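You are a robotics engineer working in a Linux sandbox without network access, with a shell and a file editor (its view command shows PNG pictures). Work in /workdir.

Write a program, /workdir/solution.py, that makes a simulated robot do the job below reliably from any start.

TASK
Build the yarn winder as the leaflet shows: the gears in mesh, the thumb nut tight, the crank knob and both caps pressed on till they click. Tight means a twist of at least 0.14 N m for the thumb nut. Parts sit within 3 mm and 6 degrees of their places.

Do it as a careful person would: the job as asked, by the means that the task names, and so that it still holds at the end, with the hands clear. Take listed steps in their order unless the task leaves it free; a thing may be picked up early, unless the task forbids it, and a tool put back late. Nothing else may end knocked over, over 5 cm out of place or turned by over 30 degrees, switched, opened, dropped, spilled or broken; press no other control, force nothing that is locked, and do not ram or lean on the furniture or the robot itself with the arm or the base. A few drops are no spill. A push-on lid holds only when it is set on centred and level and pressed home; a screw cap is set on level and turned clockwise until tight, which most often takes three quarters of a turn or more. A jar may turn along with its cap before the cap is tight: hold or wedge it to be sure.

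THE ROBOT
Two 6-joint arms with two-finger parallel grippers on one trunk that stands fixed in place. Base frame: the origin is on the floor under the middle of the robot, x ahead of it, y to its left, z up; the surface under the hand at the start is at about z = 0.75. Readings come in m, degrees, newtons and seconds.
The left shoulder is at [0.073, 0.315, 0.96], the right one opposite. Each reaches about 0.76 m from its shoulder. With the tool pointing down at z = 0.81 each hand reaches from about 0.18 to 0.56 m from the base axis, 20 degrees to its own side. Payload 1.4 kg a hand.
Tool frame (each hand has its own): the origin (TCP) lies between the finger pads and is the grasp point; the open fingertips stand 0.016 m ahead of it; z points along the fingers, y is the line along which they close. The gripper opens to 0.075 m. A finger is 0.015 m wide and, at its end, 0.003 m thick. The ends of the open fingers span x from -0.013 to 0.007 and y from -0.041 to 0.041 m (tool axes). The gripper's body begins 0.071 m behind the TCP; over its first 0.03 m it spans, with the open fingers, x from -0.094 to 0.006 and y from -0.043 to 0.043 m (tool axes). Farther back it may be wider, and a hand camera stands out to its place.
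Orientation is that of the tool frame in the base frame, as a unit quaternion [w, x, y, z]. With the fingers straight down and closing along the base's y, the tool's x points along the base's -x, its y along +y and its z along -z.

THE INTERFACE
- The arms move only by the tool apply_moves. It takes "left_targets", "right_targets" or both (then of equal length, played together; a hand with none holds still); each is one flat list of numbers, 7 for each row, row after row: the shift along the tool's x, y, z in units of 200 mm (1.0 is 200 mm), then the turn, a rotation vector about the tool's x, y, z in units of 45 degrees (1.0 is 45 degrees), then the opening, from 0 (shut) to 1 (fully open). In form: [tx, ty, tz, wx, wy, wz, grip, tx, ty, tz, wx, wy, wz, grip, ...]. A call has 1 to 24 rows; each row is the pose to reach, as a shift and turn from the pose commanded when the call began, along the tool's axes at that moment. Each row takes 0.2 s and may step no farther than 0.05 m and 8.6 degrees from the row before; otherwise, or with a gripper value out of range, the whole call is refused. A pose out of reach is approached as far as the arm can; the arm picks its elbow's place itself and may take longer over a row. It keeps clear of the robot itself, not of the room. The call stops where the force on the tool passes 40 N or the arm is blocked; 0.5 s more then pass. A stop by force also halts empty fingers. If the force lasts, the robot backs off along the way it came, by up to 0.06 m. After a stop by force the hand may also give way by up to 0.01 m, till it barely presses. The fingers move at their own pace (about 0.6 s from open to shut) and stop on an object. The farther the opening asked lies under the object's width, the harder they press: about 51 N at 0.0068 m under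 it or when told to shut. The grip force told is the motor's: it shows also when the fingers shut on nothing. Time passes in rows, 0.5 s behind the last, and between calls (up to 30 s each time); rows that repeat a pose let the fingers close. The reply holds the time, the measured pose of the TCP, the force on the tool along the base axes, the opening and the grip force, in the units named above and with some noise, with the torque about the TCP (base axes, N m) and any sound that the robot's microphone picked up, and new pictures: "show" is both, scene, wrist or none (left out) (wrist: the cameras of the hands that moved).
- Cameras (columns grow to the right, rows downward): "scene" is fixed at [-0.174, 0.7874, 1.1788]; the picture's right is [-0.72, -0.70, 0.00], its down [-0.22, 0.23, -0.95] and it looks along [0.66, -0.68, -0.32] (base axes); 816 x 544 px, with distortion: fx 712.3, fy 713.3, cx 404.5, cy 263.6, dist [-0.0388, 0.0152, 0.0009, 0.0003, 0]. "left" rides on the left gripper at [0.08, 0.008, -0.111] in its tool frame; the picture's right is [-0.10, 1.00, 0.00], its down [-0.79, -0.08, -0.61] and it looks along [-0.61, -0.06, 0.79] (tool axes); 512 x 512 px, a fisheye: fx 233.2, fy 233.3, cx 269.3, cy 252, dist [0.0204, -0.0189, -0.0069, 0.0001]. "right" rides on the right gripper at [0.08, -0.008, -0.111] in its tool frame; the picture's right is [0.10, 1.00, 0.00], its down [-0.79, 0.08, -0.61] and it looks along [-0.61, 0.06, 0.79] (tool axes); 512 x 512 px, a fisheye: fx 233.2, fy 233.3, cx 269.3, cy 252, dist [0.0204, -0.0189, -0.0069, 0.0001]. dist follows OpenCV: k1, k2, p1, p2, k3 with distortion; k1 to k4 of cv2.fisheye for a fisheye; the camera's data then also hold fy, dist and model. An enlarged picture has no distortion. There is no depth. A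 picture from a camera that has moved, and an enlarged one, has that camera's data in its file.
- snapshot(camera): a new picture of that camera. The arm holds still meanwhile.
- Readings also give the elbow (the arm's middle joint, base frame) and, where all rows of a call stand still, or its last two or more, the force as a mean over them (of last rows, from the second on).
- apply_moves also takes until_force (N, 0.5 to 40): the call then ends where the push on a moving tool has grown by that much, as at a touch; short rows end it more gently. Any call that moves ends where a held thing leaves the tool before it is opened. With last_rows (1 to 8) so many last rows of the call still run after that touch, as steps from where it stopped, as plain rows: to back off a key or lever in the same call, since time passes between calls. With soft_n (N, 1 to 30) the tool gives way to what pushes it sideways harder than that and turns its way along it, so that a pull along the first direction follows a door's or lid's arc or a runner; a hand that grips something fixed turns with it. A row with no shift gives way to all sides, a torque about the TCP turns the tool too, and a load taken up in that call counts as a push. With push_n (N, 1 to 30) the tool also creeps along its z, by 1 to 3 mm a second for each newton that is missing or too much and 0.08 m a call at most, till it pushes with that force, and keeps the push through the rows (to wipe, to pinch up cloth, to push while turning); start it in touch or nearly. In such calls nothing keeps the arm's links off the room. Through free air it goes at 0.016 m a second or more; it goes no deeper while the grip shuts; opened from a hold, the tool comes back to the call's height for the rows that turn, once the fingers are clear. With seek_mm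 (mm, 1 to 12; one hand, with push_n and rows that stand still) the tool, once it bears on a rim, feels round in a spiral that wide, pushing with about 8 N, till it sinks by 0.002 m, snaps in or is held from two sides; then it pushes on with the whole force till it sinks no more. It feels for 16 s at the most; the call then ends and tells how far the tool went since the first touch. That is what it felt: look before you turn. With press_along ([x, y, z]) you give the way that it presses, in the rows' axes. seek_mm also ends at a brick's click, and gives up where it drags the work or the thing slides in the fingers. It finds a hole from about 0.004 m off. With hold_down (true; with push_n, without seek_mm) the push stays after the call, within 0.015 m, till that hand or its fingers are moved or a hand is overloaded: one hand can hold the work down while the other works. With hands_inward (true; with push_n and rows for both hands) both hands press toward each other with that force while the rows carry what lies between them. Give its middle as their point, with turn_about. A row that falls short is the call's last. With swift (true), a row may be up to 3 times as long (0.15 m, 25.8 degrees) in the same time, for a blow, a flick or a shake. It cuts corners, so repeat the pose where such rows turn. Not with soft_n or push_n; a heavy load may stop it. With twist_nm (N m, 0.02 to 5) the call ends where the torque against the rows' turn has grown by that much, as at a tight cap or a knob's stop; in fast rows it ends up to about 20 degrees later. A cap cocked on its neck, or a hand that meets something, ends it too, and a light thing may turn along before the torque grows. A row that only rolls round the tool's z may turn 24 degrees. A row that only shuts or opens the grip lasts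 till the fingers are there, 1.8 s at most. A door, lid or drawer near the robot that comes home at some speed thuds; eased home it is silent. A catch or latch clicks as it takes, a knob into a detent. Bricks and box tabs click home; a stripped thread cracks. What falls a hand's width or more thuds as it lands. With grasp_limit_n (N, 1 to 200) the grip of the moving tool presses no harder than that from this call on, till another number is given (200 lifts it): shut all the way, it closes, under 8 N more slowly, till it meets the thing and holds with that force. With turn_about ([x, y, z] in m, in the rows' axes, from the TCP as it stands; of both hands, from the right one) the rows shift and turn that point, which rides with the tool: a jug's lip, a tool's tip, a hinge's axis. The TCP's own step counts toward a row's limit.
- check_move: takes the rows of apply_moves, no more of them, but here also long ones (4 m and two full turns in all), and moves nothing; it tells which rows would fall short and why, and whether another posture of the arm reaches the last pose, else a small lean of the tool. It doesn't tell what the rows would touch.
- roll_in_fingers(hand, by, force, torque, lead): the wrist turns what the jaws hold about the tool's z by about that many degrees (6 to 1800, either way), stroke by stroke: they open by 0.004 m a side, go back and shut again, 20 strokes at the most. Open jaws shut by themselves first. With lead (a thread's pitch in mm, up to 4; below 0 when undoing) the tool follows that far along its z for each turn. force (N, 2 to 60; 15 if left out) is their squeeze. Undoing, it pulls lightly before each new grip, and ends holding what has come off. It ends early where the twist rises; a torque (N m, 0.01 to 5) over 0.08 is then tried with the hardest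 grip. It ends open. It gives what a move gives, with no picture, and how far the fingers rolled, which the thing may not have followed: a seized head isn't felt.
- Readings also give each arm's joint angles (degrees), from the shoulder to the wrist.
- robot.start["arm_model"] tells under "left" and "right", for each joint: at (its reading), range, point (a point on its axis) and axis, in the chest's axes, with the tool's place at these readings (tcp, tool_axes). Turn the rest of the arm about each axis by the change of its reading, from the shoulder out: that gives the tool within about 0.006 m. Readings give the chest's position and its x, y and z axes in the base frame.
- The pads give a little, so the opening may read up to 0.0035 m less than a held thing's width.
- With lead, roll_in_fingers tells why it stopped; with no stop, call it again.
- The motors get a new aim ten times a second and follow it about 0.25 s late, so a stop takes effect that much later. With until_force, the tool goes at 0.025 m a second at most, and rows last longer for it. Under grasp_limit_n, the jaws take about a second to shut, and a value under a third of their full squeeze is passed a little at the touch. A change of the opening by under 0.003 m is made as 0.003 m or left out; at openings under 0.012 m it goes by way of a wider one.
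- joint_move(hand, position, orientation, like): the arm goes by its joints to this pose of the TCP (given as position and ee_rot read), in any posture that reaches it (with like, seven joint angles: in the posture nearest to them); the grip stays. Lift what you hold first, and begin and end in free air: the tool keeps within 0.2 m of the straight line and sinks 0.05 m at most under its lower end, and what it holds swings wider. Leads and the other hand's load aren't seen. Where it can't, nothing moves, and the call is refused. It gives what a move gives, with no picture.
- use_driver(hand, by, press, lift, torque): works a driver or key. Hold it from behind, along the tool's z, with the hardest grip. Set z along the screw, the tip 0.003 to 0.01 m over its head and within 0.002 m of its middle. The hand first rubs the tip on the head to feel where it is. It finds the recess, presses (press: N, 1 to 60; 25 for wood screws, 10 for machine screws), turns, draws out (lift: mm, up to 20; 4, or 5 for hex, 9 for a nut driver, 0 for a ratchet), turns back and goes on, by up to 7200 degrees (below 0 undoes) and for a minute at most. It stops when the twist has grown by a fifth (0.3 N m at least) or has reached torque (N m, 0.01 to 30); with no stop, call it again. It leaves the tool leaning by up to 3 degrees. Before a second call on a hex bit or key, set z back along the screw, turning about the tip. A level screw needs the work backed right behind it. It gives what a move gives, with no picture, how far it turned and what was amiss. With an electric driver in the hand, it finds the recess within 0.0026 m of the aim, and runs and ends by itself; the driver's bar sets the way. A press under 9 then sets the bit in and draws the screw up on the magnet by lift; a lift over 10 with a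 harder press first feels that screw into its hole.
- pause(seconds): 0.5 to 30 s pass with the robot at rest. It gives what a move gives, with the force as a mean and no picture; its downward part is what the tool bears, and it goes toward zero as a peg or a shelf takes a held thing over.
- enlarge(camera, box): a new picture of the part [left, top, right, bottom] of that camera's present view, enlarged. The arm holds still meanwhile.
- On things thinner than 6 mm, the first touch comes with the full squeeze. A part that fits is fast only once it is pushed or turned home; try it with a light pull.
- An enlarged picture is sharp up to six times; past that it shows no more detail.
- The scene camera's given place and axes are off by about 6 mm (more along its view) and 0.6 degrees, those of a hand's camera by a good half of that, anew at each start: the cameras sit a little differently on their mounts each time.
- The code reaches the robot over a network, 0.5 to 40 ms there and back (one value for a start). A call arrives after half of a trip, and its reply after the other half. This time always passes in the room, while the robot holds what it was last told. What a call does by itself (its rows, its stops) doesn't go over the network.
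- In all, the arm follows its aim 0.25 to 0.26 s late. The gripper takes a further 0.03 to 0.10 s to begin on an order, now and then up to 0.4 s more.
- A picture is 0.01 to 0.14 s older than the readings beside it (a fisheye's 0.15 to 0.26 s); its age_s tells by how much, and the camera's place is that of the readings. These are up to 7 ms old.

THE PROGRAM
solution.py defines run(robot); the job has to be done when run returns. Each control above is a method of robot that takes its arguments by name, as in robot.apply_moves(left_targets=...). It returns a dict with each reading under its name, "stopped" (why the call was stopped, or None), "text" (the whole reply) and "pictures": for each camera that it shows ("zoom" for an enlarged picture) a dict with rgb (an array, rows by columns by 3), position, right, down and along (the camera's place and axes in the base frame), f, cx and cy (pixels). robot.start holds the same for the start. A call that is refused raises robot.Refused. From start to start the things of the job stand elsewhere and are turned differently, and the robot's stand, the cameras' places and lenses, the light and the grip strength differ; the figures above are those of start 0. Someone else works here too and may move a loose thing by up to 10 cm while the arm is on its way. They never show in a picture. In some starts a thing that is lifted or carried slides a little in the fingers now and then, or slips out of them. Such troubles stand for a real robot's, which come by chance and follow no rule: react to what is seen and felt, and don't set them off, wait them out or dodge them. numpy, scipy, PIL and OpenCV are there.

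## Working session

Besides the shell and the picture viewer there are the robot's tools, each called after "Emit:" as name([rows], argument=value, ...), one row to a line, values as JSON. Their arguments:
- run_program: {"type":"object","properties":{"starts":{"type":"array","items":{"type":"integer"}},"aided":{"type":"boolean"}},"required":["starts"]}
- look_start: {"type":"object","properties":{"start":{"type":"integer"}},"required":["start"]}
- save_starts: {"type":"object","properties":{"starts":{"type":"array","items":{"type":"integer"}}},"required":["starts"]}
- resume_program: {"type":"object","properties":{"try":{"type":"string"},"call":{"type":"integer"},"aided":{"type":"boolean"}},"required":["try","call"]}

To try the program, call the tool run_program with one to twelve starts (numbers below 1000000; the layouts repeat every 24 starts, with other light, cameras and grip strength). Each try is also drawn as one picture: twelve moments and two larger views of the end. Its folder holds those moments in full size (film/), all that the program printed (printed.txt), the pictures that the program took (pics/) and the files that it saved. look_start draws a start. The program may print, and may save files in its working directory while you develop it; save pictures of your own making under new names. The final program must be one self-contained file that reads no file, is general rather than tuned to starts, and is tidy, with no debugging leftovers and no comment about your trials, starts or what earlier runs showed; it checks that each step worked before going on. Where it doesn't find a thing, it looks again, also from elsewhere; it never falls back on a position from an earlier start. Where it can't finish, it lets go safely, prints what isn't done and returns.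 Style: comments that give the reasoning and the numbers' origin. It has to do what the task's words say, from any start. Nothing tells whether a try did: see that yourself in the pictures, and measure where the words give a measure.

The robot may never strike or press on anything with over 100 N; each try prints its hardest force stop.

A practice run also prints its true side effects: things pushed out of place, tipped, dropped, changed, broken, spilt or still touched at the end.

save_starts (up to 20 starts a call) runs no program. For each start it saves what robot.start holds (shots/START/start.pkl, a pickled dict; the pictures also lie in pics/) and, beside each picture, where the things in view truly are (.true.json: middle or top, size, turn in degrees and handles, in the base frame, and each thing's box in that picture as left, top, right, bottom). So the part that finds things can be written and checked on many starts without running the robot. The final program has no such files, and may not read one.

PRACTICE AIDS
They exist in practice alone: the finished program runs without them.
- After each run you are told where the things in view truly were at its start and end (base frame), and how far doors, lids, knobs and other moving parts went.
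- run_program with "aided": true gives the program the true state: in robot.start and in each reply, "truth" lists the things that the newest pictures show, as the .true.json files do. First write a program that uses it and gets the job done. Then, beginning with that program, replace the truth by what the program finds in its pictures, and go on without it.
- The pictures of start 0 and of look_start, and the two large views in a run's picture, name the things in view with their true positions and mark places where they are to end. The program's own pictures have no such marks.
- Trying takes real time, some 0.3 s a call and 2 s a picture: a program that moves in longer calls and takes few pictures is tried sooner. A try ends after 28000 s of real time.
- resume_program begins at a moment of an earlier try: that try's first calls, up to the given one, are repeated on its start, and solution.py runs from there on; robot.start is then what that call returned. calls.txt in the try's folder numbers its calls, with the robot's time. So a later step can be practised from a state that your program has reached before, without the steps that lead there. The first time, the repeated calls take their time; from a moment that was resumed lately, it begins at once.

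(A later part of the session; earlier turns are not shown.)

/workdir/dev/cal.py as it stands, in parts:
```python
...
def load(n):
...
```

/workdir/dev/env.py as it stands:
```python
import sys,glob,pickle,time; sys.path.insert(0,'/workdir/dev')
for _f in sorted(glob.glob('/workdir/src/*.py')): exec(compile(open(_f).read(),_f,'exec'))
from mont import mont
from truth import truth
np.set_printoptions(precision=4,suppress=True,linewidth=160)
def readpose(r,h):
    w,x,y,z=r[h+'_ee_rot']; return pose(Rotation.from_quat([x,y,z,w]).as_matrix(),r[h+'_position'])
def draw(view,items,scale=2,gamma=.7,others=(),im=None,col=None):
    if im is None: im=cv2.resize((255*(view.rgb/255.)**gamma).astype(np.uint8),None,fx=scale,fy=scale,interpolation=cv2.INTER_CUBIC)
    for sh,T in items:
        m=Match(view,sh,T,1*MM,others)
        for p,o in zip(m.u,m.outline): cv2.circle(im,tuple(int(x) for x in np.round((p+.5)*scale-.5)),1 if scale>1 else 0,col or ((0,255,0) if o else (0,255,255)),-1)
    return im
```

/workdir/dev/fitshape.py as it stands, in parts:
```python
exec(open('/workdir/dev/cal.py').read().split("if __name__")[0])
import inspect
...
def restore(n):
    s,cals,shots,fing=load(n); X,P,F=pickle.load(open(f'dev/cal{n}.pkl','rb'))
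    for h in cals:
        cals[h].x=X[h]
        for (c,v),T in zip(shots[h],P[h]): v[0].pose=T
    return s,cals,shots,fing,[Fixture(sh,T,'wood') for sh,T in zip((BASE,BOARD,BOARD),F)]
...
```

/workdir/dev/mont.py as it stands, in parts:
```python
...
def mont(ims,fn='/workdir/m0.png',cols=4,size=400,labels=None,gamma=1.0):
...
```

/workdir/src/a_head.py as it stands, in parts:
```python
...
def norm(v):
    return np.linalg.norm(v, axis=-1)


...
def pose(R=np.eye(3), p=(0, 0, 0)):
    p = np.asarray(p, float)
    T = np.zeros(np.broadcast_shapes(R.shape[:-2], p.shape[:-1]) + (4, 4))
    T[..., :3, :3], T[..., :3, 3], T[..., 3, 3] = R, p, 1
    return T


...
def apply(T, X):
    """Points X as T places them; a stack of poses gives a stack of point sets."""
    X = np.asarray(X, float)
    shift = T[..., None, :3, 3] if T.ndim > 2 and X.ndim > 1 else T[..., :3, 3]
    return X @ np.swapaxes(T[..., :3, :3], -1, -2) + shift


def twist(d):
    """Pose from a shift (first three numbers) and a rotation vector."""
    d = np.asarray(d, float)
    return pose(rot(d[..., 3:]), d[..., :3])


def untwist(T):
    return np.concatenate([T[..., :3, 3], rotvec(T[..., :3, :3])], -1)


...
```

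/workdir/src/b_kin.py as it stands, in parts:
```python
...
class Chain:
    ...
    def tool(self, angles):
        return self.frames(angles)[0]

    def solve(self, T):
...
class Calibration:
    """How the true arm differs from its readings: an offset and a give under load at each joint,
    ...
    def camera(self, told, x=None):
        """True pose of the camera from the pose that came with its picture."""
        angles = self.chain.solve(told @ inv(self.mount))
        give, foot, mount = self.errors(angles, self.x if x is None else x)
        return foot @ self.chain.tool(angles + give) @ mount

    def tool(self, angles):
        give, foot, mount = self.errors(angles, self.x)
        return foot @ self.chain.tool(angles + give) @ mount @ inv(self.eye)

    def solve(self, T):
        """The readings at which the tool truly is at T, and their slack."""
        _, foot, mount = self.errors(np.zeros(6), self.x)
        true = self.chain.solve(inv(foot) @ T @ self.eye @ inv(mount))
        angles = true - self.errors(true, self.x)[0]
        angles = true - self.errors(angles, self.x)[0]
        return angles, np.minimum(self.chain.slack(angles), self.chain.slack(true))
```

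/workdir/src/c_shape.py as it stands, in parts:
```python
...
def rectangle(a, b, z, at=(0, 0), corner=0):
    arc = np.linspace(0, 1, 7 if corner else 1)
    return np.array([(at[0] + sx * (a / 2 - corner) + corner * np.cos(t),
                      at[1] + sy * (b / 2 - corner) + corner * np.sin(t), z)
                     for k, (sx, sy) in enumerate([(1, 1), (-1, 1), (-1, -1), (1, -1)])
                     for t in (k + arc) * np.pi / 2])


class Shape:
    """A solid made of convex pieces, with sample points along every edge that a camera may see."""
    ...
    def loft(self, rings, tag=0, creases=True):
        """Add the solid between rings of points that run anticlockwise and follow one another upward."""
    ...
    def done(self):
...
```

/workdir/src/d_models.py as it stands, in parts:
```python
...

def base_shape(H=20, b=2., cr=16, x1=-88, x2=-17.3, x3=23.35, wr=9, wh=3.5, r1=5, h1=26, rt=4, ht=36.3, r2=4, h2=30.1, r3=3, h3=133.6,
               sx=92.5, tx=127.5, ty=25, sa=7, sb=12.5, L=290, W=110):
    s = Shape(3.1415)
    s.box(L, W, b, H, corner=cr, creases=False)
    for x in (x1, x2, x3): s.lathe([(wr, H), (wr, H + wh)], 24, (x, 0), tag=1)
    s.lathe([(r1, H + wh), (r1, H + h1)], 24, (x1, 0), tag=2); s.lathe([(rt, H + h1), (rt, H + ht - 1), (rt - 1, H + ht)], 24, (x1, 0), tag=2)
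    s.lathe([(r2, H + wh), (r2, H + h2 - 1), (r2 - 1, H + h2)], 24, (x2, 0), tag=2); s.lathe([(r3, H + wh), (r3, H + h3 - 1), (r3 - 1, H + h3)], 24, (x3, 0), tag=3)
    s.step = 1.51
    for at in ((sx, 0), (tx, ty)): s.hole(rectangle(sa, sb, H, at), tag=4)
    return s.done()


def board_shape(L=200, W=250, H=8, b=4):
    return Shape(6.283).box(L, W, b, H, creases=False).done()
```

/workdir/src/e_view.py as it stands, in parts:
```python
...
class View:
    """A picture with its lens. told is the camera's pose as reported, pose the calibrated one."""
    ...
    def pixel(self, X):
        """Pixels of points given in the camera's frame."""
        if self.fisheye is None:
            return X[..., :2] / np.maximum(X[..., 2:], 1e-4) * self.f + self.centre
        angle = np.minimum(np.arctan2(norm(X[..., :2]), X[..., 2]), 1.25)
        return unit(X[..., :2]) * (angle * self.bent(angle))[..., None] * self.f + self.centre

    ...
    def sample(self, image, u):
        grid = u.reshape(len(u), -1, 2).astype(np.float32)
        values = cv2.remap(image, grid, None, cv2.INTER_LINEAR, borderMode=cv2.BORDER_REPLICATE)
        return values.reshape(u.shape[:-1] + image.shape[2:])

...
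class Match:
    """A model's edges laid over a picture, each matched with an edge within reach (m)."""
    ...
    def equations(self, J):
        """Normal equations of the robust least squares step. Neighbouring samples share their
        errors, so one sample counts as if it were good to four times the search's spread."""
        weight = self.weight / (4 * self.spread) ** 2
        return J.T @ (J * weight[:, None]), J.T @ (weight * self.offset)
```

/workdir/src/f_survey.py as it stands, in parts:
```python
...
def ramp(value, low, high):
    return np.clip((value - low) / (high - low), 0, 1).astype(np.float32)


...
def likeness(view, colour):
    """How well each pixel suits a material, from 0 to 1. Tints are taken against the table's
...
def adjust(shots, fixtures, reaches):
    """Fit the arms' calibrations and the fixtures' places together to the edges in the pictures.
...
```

View /workdir/m0.png

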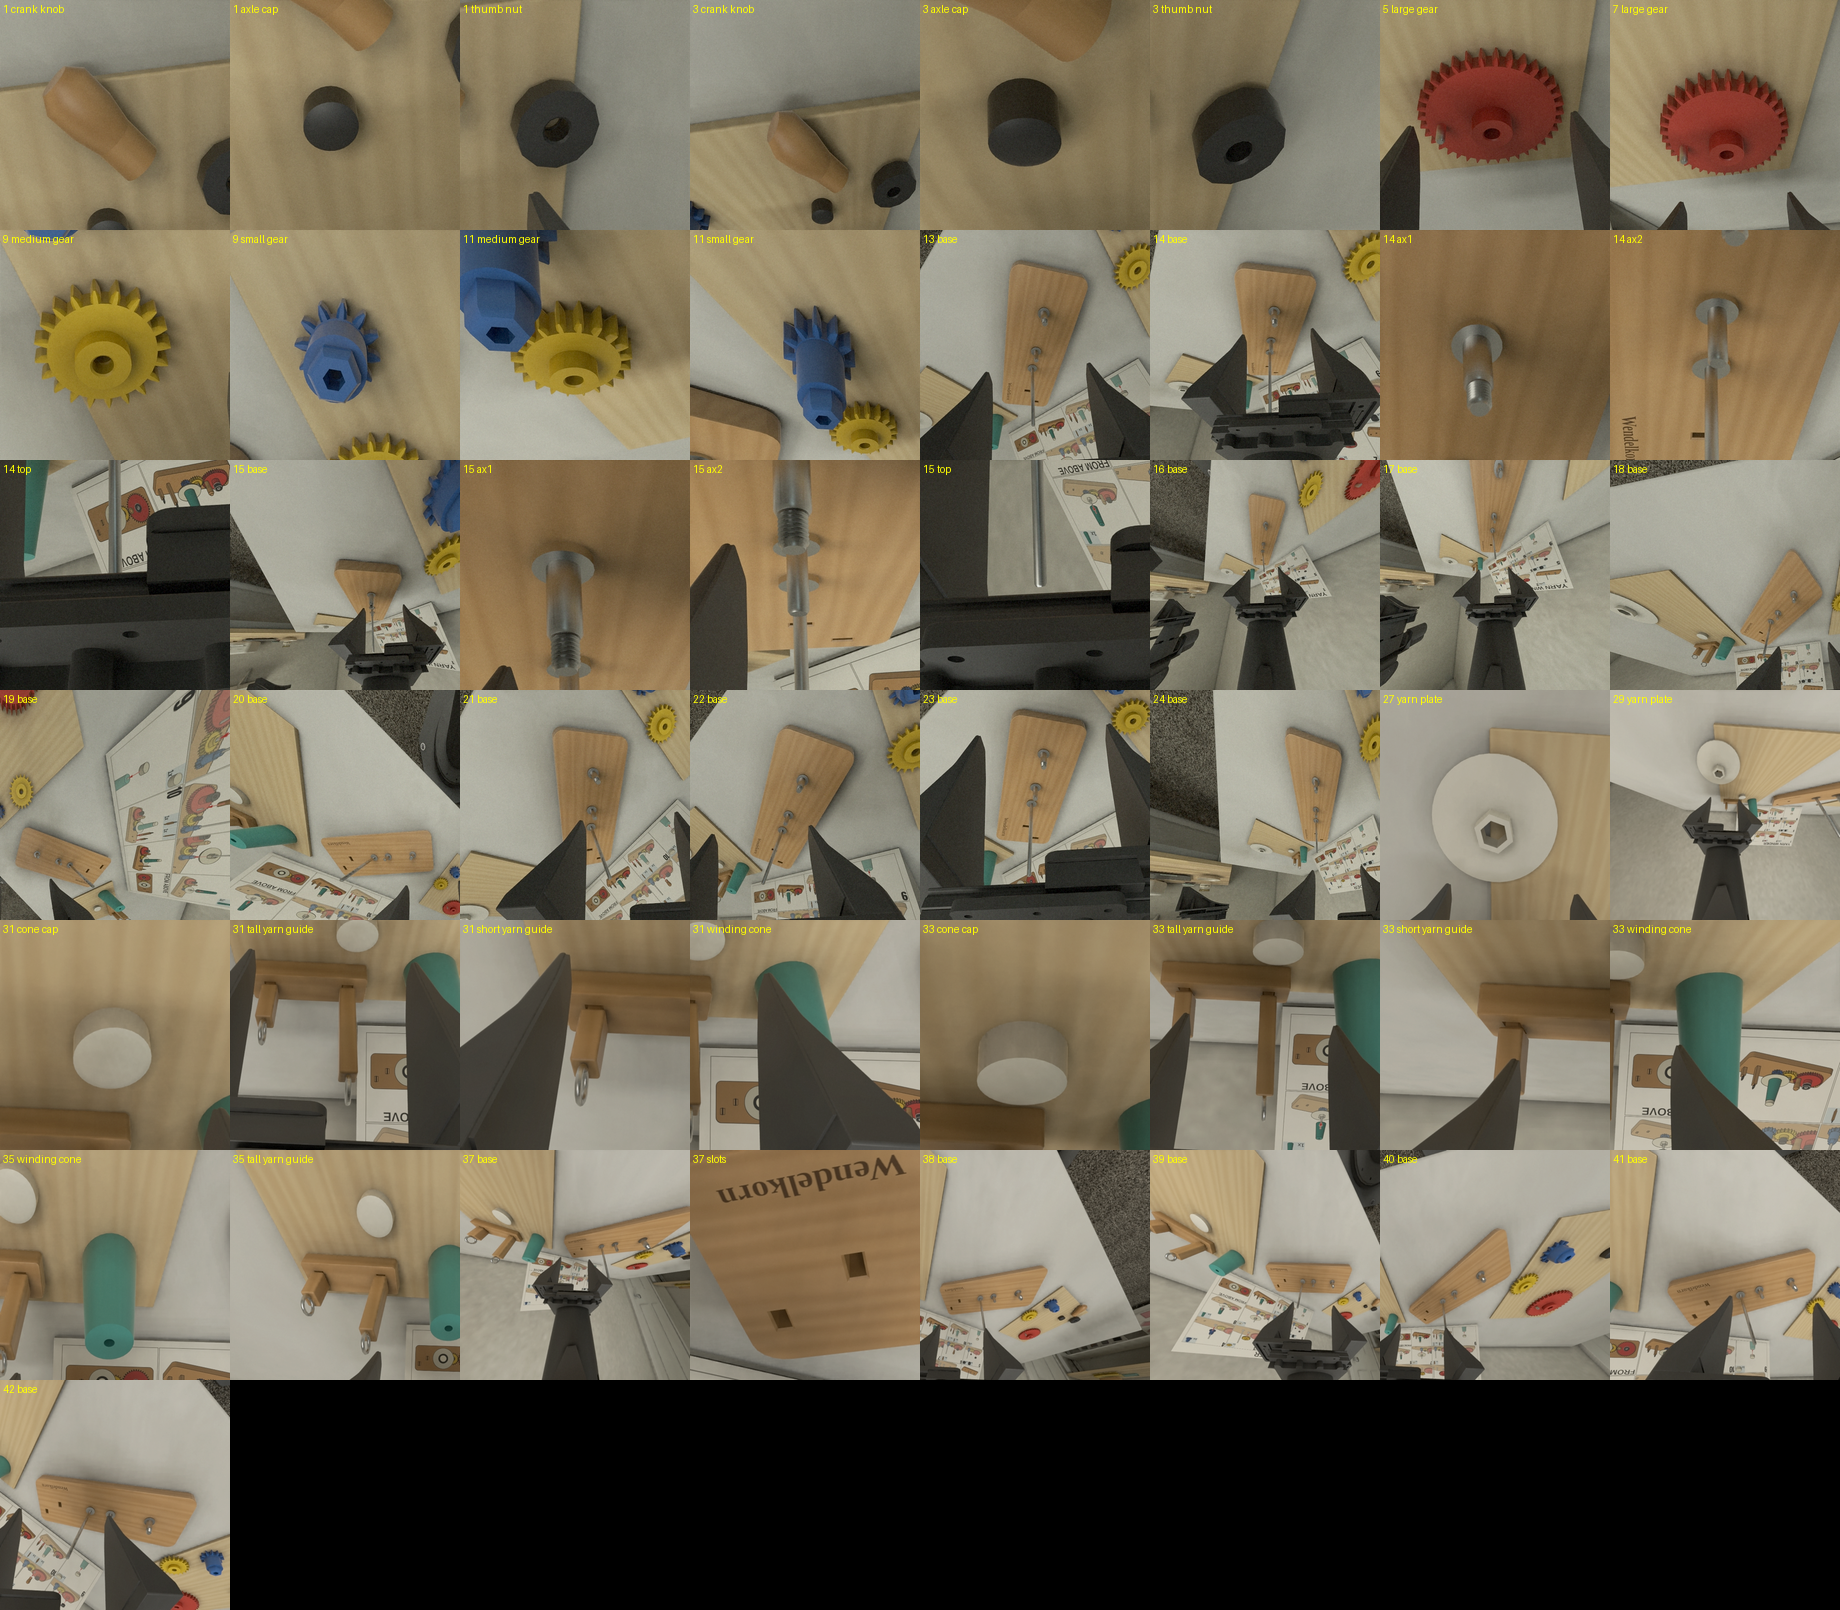

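```bash
cd /workdir && python3 - <<'E'
s=open('src/d_models.py').read()
s=s.replace("H=20, b=2.,","H=20, b=1.,").replace("s.box(L, W, b, H, corner=cr","s.box(L, W, b, H - b, corner=cr").replace("H=8, b=4","H=8, b=1.8").replace("box(L, W, b, H, creases=False)","box(L, W, b, H - b, creases=False)")
open('src/d_models.py','w').write(s)
E
export OMP_NUM_THREADS=1 OPENBLAS_NUM_THREADS=1; python3 dev/fitshape.py H | tail -6
```

```text
{'0b': 0.9, '0cr': 16.1, '0L': 290.41, '0W': 109.78, '0x1': -88.3, '0x2': -17.38, '0x3': 23.33, '0h3': 132.68, '0sx': 92.38, '0tx': 127.42, '0ty': 25.19, '1L': 199.51, '1W': 249.26, '1b': 1.34} 0.868
[[ 0.17 -0.76 -0.45  0.03  0.16  0.31  0.07  0.17 -0.45  1.1   0.3  -1.28]
 [ 0.1  -0.91  0.42  0.03  0.23  0.24  0.13 -0.24 -0.52 -0.48 -0.75 -3.46]]
{'0b': 0.89, '0cr': 16.1, '0L': 290.38, '0W': 109.74, '0x1': -88.31, '0x2': -17.38, '0x3': 23.33, '0h3': 132.58, '0sx': 92.36, '0tx': 127.4, '0ty': 25.2, '1L': 199.44, '1W': 249.16, '1b': 1.29} 0.867
[[ 0.15 -0.76 -0.43  0.03  0.16  0.31  0.07  0.17 -0.46  1.07  0.28 -1.28]
 [ 0.06 -0.9   0.44  0.03  0.23  0.24  0.13 -0.23 -0.52 -0.46 -0.72 -3.44]]
```

```bash
cd /workdir && cat > dev/t.py <<'E'
exec(open('/workdir/dev/fitshape.py').read().split("if __name__")[0])
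S=[base_shape(b=.9,L=290,W=109.7,x1=-88.2,h3=133.2,sx=92.3,tx=127.3,ty=25.1),board_shape(199.5,249.3,8,1.4)]
for n0 in (17,3,0,1,2,4,5,6,7,8):
    s,cals,shots,fing,fx=restore(n0)
    for f,o in zip(fx,(0,1,1)): f.shape=S[o]
    sh=shots['left']+shots['right']; adjust(sh,fx,np.array([1.5,1.5,1.5])*MM); arms=list(cals.values()); n=24; ff=48; fs=57; N=fs+6*len(sh)
    spread=np.r_[np.tile(Calibration.SPREAD,2),np.tile([.05,.05,.3],3),np.tile([.4*MM]*3+[.1*DEG]*3,len(sh)),[.05,1e-9,3,3]*2]
    H=np.diag(spread**-2); b=-np.r_[arms[0].x,arms[1].x,np.zeros(9),adjust.rest.ravel(),np.zeros(8)]/spread**2
    for k,(cal,(v,)) in enumerate(sh):
        P=cal.camera(v.told,cal.x+np.r_[np.zeros((1,n)),np.eye(n)*1e-5]); A=untwist(inv(P[0])@P[1:]).T/1e-5
        for f,x in enumerate(fx):
            m=Match(v,x.shape,x.pose,1.5*MM,[(y.shape,y.pose) for y in fx[:f]],likeness(v,'wood'))
            r=((m.u-v.centre)*m.normal).sum(1)
            c=np.r_[n*arms.index(cal)+np.arange(n),ff+3*f+np.arange(3),fs+6*k+np.arange(6),N+4*arms.index(cal)+np.arange(4)]
            dH,db=m.equations(np.c_[m.by_camera@A,m.by_thing[:,[0,1,5]],m.by_camera,r,r*(norm(m.u-v.centre)/233)**2,m.normal]); H[np.ix_(c,c)]+=dH; b[c]+=db
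    d=np.linalg.solve(H,b); sd=np.sqrt(np.diag(np.linalg.inv(H)))
    print(n0,(d[N:]*([100,100,1,1]*2)).round(2),(sd[N:N+4]*[100,100,1,1]).round(2),'camz',[(round((c.x[20])*1e3,1),round((c.x[20]+d[24*i+20])*1e3,1)) for i,c in enumerate(arms)],(sd[18:21]*1e3).round(1))
E
python3 dev/t.py
```

```text
Traceback (most recent call last):
  File "/workdir/dev/t.py", line 1, in <module>
    exec(open('/workdir/dev/fitshape.py').read().split("if __name__")[0])
    ~~~~^^^^^^^^^^^^^^^^^^^^^^^^^^^^^^^^^^^^^^^^^^^^^^^^^^^^^^^^^^^^^^^^^
  File "<string>", line 1
    exec(open('/workdir/dev/cal.py').read().split("
                                                  ^
SyntaxError: unterminated string literal (detected at line 1)
```

```bash
cd /workdir && sed -i "1s/.*/exec(open('\/workdir\/dev\/fitshape.py').read().split(chr(10)+'if __name__')[0])/" dev/t.py && export OMP_NUM_THREADS=1 && python3 dev/t.py
```

```text
17 [-0.23  0.   -0.3   0.34 -0.06  0.    0.19  0.43] [0.28 0.   1.07 0.82] camz [(np.float64(-5.6), np.float64(-4.9)), (np.float64(-4.2), np.float64(-4.1))] [1.4 1.4 1.3]
3 [-0.06 -0.    0.01  0.14 -0.1  -0.    0.77  0.05] [0.22 0.   1.   0.84] camz [(np.float64(2.1), np.float64(2.2)), (np.float64(-1.8), np.float64(-1.6))] [1.3 1.4 1.2]
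0 [-0.09 -0.    0.06 -0.41 -0.31  0.    1.29  0.23] [0.2  0.   0.91 0.76] camz [(np.float64(0.7), np.float64(0.9)), (np.float64(-7.9), np.float64(-7.2))] [1.1 1.3 1.2]
1 [-0.09  0.    0.59  0.13 -0.12  0.    0.69  0.15] [0.25 0.   1.06 0.83] camz [(np.float64(-4.0), np.float64(-3.9)), (np.float64(-3.6), np.float64(-3.3))] [1.4 1.4 1.3]
2 [-0.09 -0.    0.17 -0.1  -0.09  0.    0.86  0.21] [0.25 0.   0.9  0.8 ] camz [(np.float64(-2.8), np.float64(-2.6)), (np.float64(0.9), np.float64(1.4))] [1.2 1.4 1.2]
4 [-0.06 -0.    0.74  0.22 -0.02 -0.    1.14 -0.43] [0.28 0.   1.1  0.91] camz [(np.float64(-1.2), np.float64(-0.9)), (np.float64(0.8), np.float64(0.8))] [1.3 1.5 1.4]
5 [-0.07 -0.   -0.17 -0.32 -0.15  0.    0.9   0.02] [0.22 0.   0.91 0.74] camz [(np.float64(0.3), np.float64(0.5)), (np.float64(-3.2), np.float64(-2.8))] [1.2 1.3 1.2]
6 [ 0.   -0.    0.35 -0.09 -0.08  0.    0.99 -0.06] [0.26 0.   1.01 0.85] camz [(np.float64(-0.6), np.float64(-0.5)), (np.float64(-2.4), np.float64(-2.3))] [1.3 1.5 1.3]
7 [-0.12 -0.    0.13 -0.1  -0.46  0.    1.02  0.43] [0.2  0.   0.84 0.74] camz [(np.float64(-0.0), np.float64(0.3)), (np.float64(-6.6), np.float64(-5.5))] [1.2 1.2 1.1]
8 [-0.09 -0.    0.46 -0.01 -0.23 -0.    1.22  0.17] [0.19 0.   0.87 0.63] camz [(np.float64(-3.1), np.float64(-2.9)), (np.float64(-6.3), np.float64(-5.6))] [1.1 1.2 1. ]
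```

```bash
cd /workdir && python3 - <<'E'
s=open('src/d_models.py').read()
s=s.replace("H=20, b=1.,","H=20, b=.9,").replace("x1=-88,","x1=-88.1,").replace("h3=133.6","h3=133.4").replace("sx=92.5, tx=127.5, ty=25","sx=92.3, tx=127.3, ty=25.1").replace("L=290, W=110","L=290, W=109.7").replace("L=200, W=250, H=8, b=1.8","L=199.6, W=249.4, H=8, b=1.5")
open('src/d_models.py','w').write(s)
E
export OMP_NUM_THREADS=1 OPENBLAS_NUM_THREADS=1; (python3 dev/cal.py 17 3 0 1 2 4 5 > /tmp/a.txt 2>&1 &  python3 dev/cal.py 6 7 8 9 10 11 > /tmp/b.txt 2>&1; wait)
cat > dev/t.py <<'E'
exec(open('/workdir/dev/fitshape.py').read().split(chr(10)+'if __name__')[0])
s,cals,shots,fing,fx=restore(17); S=pickle.load(open('runs/007_start17/side.pkl','rb'))
for c in cals.values(): c.eye=c.mount@twist(c.x[18:])
L,R=cals['left'],cals['right']; ims=[]
# rectified side view on the plane of the near finger
for k,zi,axes in((0,0,'xz'),(1,1,'xz'),(2,1,'yz')):
    q=S[k]; T=L.tool(L.chain.solve(readpose(q['r'],'left'))); v=View(q['zooms'][zi]); v.pose=R.camera(v.told); o=q['r']['left_opening']
    a,b=np.meshgrid(np.arange(-130,130,1/3.)*MM,np.arange(-230,30,1/3.)*MM)
    P=np.dstack([a,0*a-o/2-.003,b]) if axes=='xz' else np.dstack([0*a-.044,a,b])
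    im=v.sample(v.rgb,v.pixel(apply(inv(v.pose)@T,P))); im=(255*(im/255.)**.55).astype(np.uint8)
    for g in range(0,781,30): 
        im[:,min(g,779)][::3]=(255,255,0) if g==390 else (0,200,255); im[min(g,779)][::3]=(255,255,0) if g==690 else (0,200,255)
    ims.append(im); print(apply(inv(T),v.pose[:3,3]))
mont(ims,cols=3,size=660)
E
python3 dev/t.py
```

```text
[ 0.0193 -0.3058 -0.0631]
[ 0.0207 -0.3051 -0.0647]
[-0.3677 -0.0544 -0.0731]
```

View /workdir/m0.png

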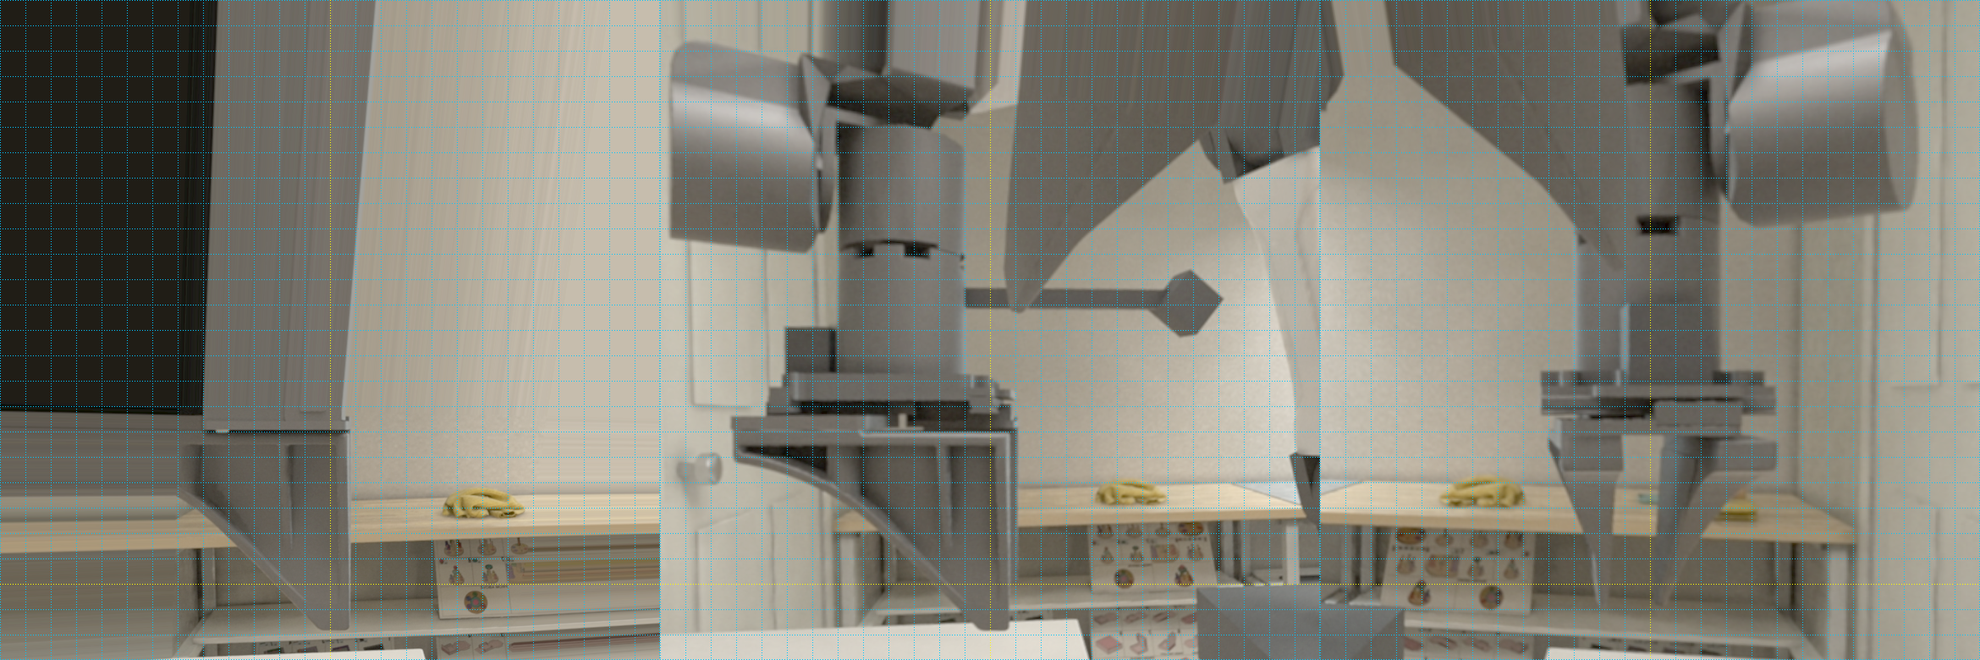

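```bash
cd /workdir && cat > dev/fitfinger.py <<'E'
exec(open('/workdir/dev/fitshape.py').read().split(chr(10)+'if __name__')[0])
SEC=np.array([(-58,-95,7.5,3,30),(-48,-95,7.5,2.5,27),(-42,-68,7.5,2.2,22),(-30,-50,7.5,1.5,16),(-15,-34,7.5,.7,10),(-2,-22,7.5,0,5.5),(6,-14,7.5,0,4),(15.5,-6,7.5,0,2.2),(17,-4,6.3,0,1.6)],float)
def fshape(side,sec): return Shape(2.0137).loft([rectangle(b-f,o-i,z,((b+f)/2,side*(o+i)/2)) for z,f,b,i,o in sec],creases=False).done()
def dpts(side,sec,S,r,c):
    # derivative of the samples by interpolation
    P=S.points/MM; w=np.interp(P[:,2],sec[:,0],np.eye(len(sec))[r]); g=[np.interp(P[:,2],sec[:,0],sec[:,k]) for k in range(5)]; D=np.zeros_like(P)
    fx=(P[:,0]-g[1])/(g[2]-g[1]); fy=(side*P[:,1]-g[3])/(g[4]-g[3])
    if c==0: D[:,2]=w
    if c==1: D[:,0]=w*(1-fx)
    if c==2: D[:,0]=w*fx
    if c==3: D[:,1]=w*(1-fy)*side
    if c==4: D[:,1]=w*fy*side
    return D*MM
def dark(v):
    g=v.colour[...,0]; return np.ascontiguousarray(ramp(g/np.percentile(g,80),.6,.2))
items=[]; E=[]; E0=[]; SP=[]
for n in (17,3,0,1,2,4,5,6,7,8,9,10,11):
    s,cals,shots,fing,fx=restore(n)
    for h,c in cals.items():
        c.eye=c.mount@twist(c.x[18:]); E0.append(c.eye); E.append(c.eye); SP.append(np.r_[[1.5*MM]*3,[.25*DEG]*3])
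        for f in fing:
            if f['hand']==h: v=View(f['pic']); items.append((len(E)-1,v,f['r'][h+'_opening'],dark(v)))
    if n==17:
        L,R=cals['left'],cals['right']; side=[]
        for q in pickle.load(open('runs/007_start17/side.pkl','rb')):
            T=L.tool(L.chain.solve(readpose(q['r'],'left'))); v=View(q['zooms'][0]); side.append((v,inv(T)@R.camera(v.told),q['r']['left_opening']))
for v,T,o in side: E.append(T);E0.append(T);SP.append(np.r_[[1.5*MM]*3,[.25*DEG]*3]); items.append((len(E)-1,v,o,None))
free=[(r,c) for r in range(1,len(SEC)) for c in range(1,5)]+[(len(SEC)-1,0),(len(SEC)-2,0)]; N=6*len(E); SEC0=SEC.copy()
for reach in (8,6,4,3,2,2,1.5,1.5,1,1,1,.7,.7,.7):
    S={sd:fshape(sd,SEC) for sd in(1,-1)}; D={sd:np.stack([dpts(sd,SEC,S[sd],r,c) for r,c in free],-1) for sd in S}
    sp=np.r_[np.ravel(SP),[3.]*len(free)]; H=np.diag(sp**-2.); b=-np.r_[np.ravel([untwist(inv(a)@e) for a,e in zip(E0,E)]),[SEC[f]-SEC0[f] for f in free]]/sp**2; res=[]
    for k,v,o,fld in items:
        v.pose=E[k]
        if fld is None and reach>4: continue
        for sd in S:
            m=Match(v,S[sd],pose(p=sd*o/2*EY),reach*MM,[(S[-sd],pose(p=-sd*o/2*EY))],fld if reach>2 else None)
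            m.weight=m.weight*m.outline*(S[sd].points[m.index,2]>-44*MM)
            c=np.r_[6*k+np.arange(6),N+np.arange(len(free))]
            dH,db=m.equations(np.c_[m.by_camera,np.einsum('ni,nik->nk',m.by_thing[:,:3],D[sd][m.index])]); H[np.ix_(c,c)]+=dH; b[c]+=db; res.append(m.offset[m.weight>0])
    d=np.linalg.solve(H,b)
    E=[e@twist(x) for e,x in zip(E,d[:N].reshape(-1,6))]
    for f,x in zip(free,d[N:]): SEC[f]+=x*(reach<7)
    print(reach,np.median(abs(np.concatenate(res))).round(3),flush=True)
print(SEC.round(2)); dd=np.array([untwist(e@inv(a))*([1e3]*3+[57.3]*3) for a,e in zip(E0,E)]); print(dd[:26].mean(0).round(2),dd[:26].std(0).round(2),'\n',dd[26:].round(1),'\n',dd[:8].round(1))
S={sd:fshape(sd,SEC) for sd in(1,-1)}; ims=[]
for k,v,o,f in items[:3]+items[3:4]+items[-5:-1]:
    v.pose=E[k]; im=None
    for sd in S: im=draw(v,[(S[sd],pose(p=sd*o/2*EY))],1,.6,[(S[-sd],pose(p=-sd*o/2*EY))],im)
    ims.append(im)
mont(ims,cols=4,size=500); pickle.dump((SEC,E),open('dev/finger.pkl','wb'))
E
export OMP_NUM_THREADS=1; python3 dev/fitfinger.py
```

```text
8 4.711
6 3.761
4 1.537
3 1.079
2 0.948
2 0.704
1.5 0.594
1.5 0.538
1 0.453
1 0.407
1 0.386
0.7 0.324
0.7 0.305
0.7 0.293
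[[-58.   -95.     7.5    3.    30.  ]
 [-48.   -95.08   5.36   1.99  24.94]
 [-42.   -66.75   7.29   3.15  20.12]
 [-30.   -43.99   7.75   1.96  14.75]
 [-15.   -30.19   8.09   1.01   8.01]
 [ -2.   -18.38   8.74   0.18   4.55]
 [  6.   -11.61   9.41   0.07   3.01]
 [ 12.26  -5.67   8.9    0.09   2.13]
 [ 14.8   -3.41   6.43   0.11   1.94]]
[-0.23 -0.32  0.19 -0.02 -0.    0.03] [0.84 0.98 0.93 0.09 0.04 0.13] 
 [[ 0.3  0.2 -1.  -0.1 -0.  -0. ]
 [ 0.6  0.1 -0.4 -0.   0.  -0. ]
 [ 0.2  1.  -1.5 -0.   0.1  0.1]
 [-0.2  0.3 -1.3 -0.1 -0.1 -0. ]
 [ 0.2  0.5 -2.  -0.1  0.1  0. ]] 
 [[-0.1 -0.7 -0.1 -0.   0.  -0. ]
 [-0.9  0.9  1.7  0.1  0.   0. ]
 [-0.3 -0.1  0.8 -0.1  0.   0.2]
 [-1.  -0.5  0.2 -0.  -0.   0.1]
 [ 0.6 -1.   0.9 -0.1  0.1  0.1]
 [ 0.4 -0.3 -1.7  0.1 -0.  -0. ]
 [-0.9 -2.   0.4 -0.   0.   0.1]
 [ 0.4  0.2  0.3 -0.  -0.  -0. ]]
```

View /workdir/m0.png

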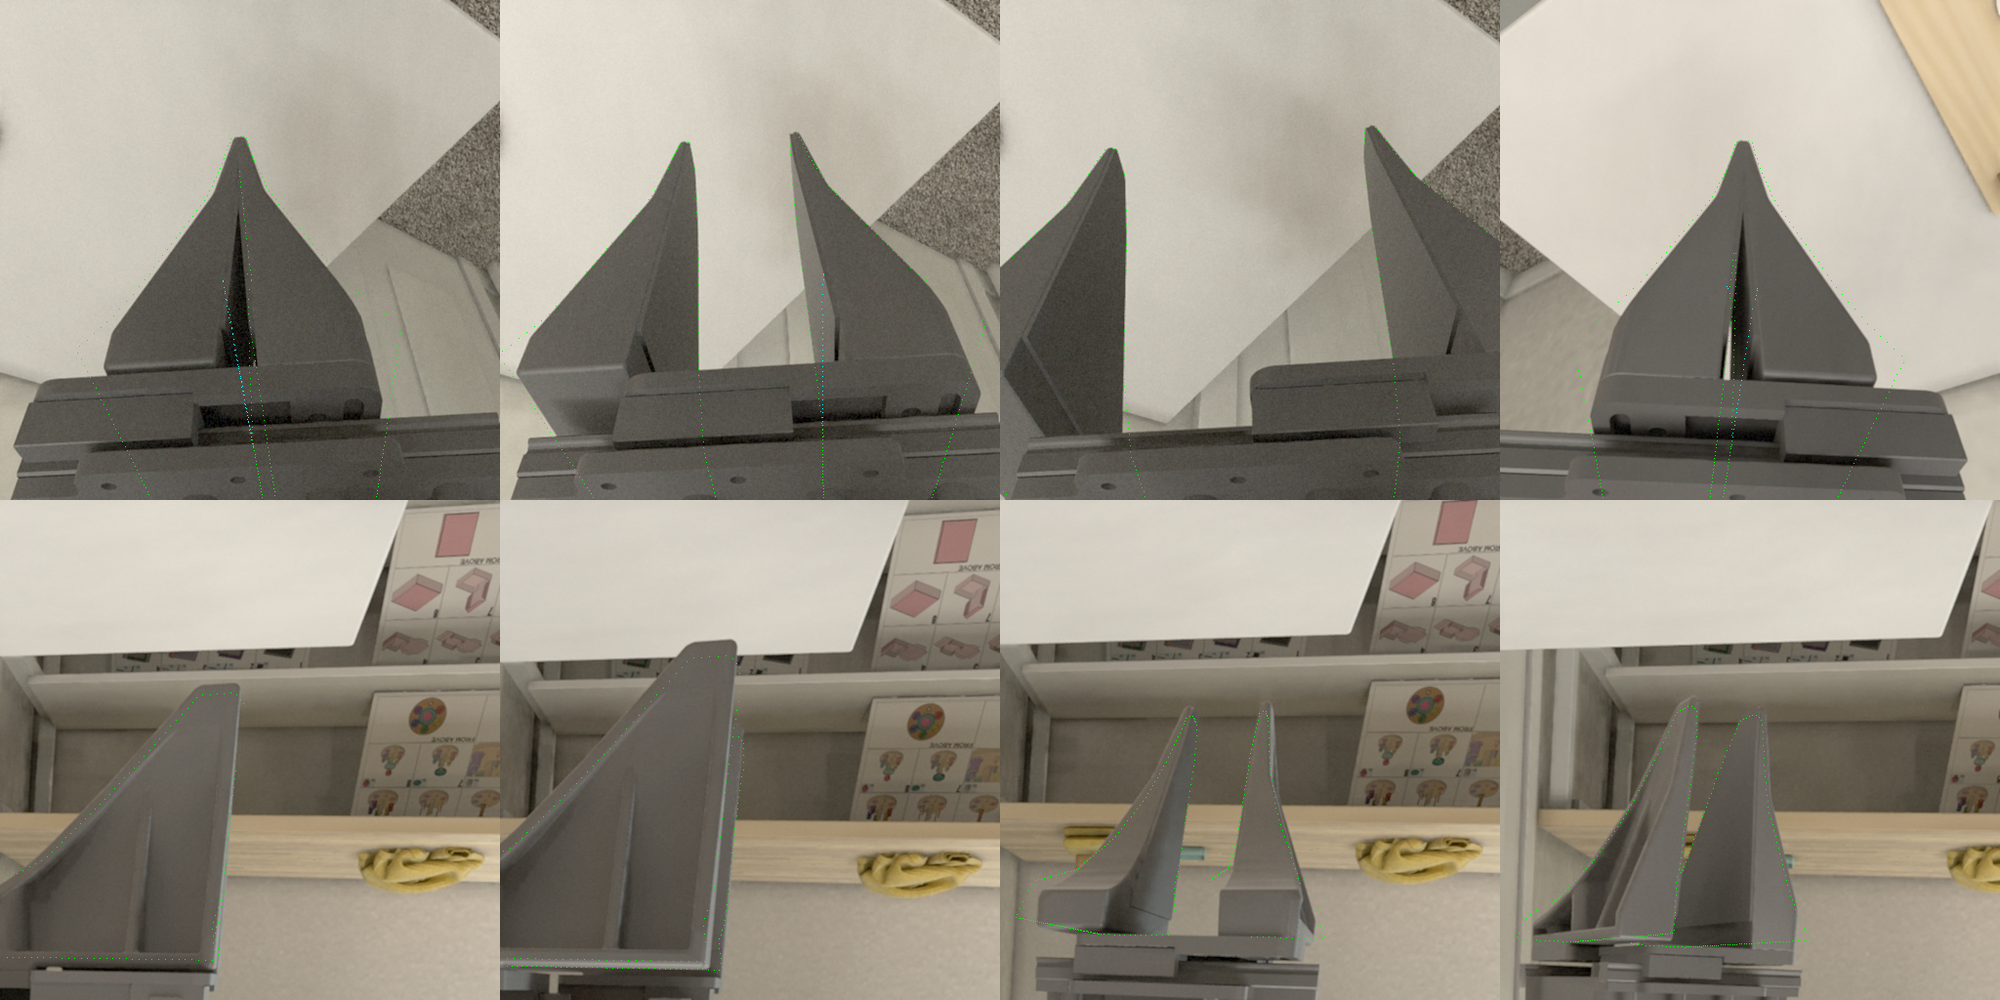

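```bash
cd /workdir && python3 - <<'E'
s=open('dev/fitfinger.py').read()
s=s.replace("for reach in (8,6,4,3,2,2,1.5,1.5,1,1,1,.7,.7,.7):","print([o for k,v,o,f in items[:9]+items[-5:]]); OF=np.zeros(3); cls=lambda o:int(o>.01)+int(o>.06)\nfor reach in (8,6,4,3,3,2,2,2,1.5,1.5,1,1,1,.7,.7,.7):")
s=s.replace("[3.]*len(free)]; H","[3.]*len(free),[3e-3,1e-6,1e-3]]; H").replace("for f in free]]/sp**2","for f in free],OF]/sp**2")
s=s.replace("        v.pose=E[k]\n        if fld","        v.pose=E[k]; cl=cls(o); o=o+OF[cl]\n        if fld")
s=s.replace("c=np.r_[6*k+np.arange(6),N+np.arange(len(free))]","c=np.r_[6*k+np.arange(6),N+np.arange(len(free)),N+len(free)+cl]").replace("D[sd][m.index])])","D[sd][m.index]),m.by_thing[:,1]*sd/2])")
s=s.replace("m.weight=m.weight*m.outline*","m.weight=m.weight*m.outline*(10 if fld is None else 1)*")
s=s.replace("    print(reach,","    OF+=d[-3:]; print(OF*1e3,reach,").replace("v.pose=E[k]; im=None","v.pose=E[k]; im=None; o+=OF[cls(o)]")
s=s.replace("d[N:]): SEC[f]+=x*(reach<7)","d[N:]): SEC[f]+=x*(reach<3.5)")
s=s.replace("(-30,-50,7.5,1.5,16),(-15,-34,7.5,.7,10),(-2,-22,7.5,0,5.5),(6,-14,7.5,0,4),(15.5,-6,7.5,0,2.2),(17,-4,6.3,0,1.6)","(-30,-47,7.5,1.5,15),(-15,-32,7.5,.7,8.5),(-4,-22,7.5,0,4.8),(6,-13,7.5,0,3.2),(15.5,-5.5,7.5,0,2.),(17,-3.5,6.3,0,1.6)")
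open('dev/fitfinger.py','w').write(s)
E
export OMP_NUM_THREADS=1; python3 dev/fitfinger.py | tail -32
```

```text
[-2.4678  0.      0.3749] 2 0.363
[-2.4805  0.      0.3443] 1.5 0.345
[-2.496   0.      0.3333] 1.5 0.318
[-2.4829  0.      0.2916] 1 0.3
[-2.471   0.      0.2587] 1 0.268
[-2.4671  0.      0.2372] 1 0.253
[-2.4507  0.      0.2192] 0.7 0.23
[-2.4318  0.      0.1971] 0.7 0.212
[-2.4107  0.      0.176 ] 0.7 0.2
[[-58.   -95.     7.5    3.    30.  ]
 [-48.   -94.6    6.8    3.03  23.26]
 [-42.   -63.86   7.44   2.57  20.05]
 [-30.   -45.63   7.52   2.19  15.02]
 [-15.   -30.18   7.67   1.01   8.51]
 [ -4.   -19.88   7.41   0.23   6.18]
 [  6.   -11.36   7.51   0.02   4.45]
 [ 15.02  -3.87   7.37   0.16   2.84]
 [ 16.1   -3.4    4.85   0.67   2.6 ]]
[-0.04 -0.32 -0.   -0.02  0.02  0.03] [0.84 0.99 0.92 0.1  0.05 0.14] 
 [[ 0.7  0.2 -0.9 -0.1 -0.1 -0.1]
 [-0.   0.1 -0.6 -0.  -0.2 -0.2]
 [ 0.2  1.1 -2.8  0.1  0.3  0.1]
 [-1.  -0.5 -2.8  0.1 -0.4 -0.1]
 [ 0.1  0.4 -1.8 -0.1  0.1  0. ]] 
 [[ 0.1 -0.7 -0.3 -0.1  0.1 -0.1]
 [-0.7  0.9  1.5  0.1  0.1  0.1]
 [-0.1 -0.1  0.6 -0.1 -0.   0.2]
 [-0.8 -0.5 -0.  -0.  -0.   0.2]
 [ 0.8 -1.   0.8 -0.1  0.1  0. ]
 [ 0.6 -0.3 -1.9  0.2 -0.   0. ]
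 [-0.7 -2.   0.1 -0.   0.1  0. ]
 [ 0.6  0.1  0.1 -0.  -0.  -0. ]]
```

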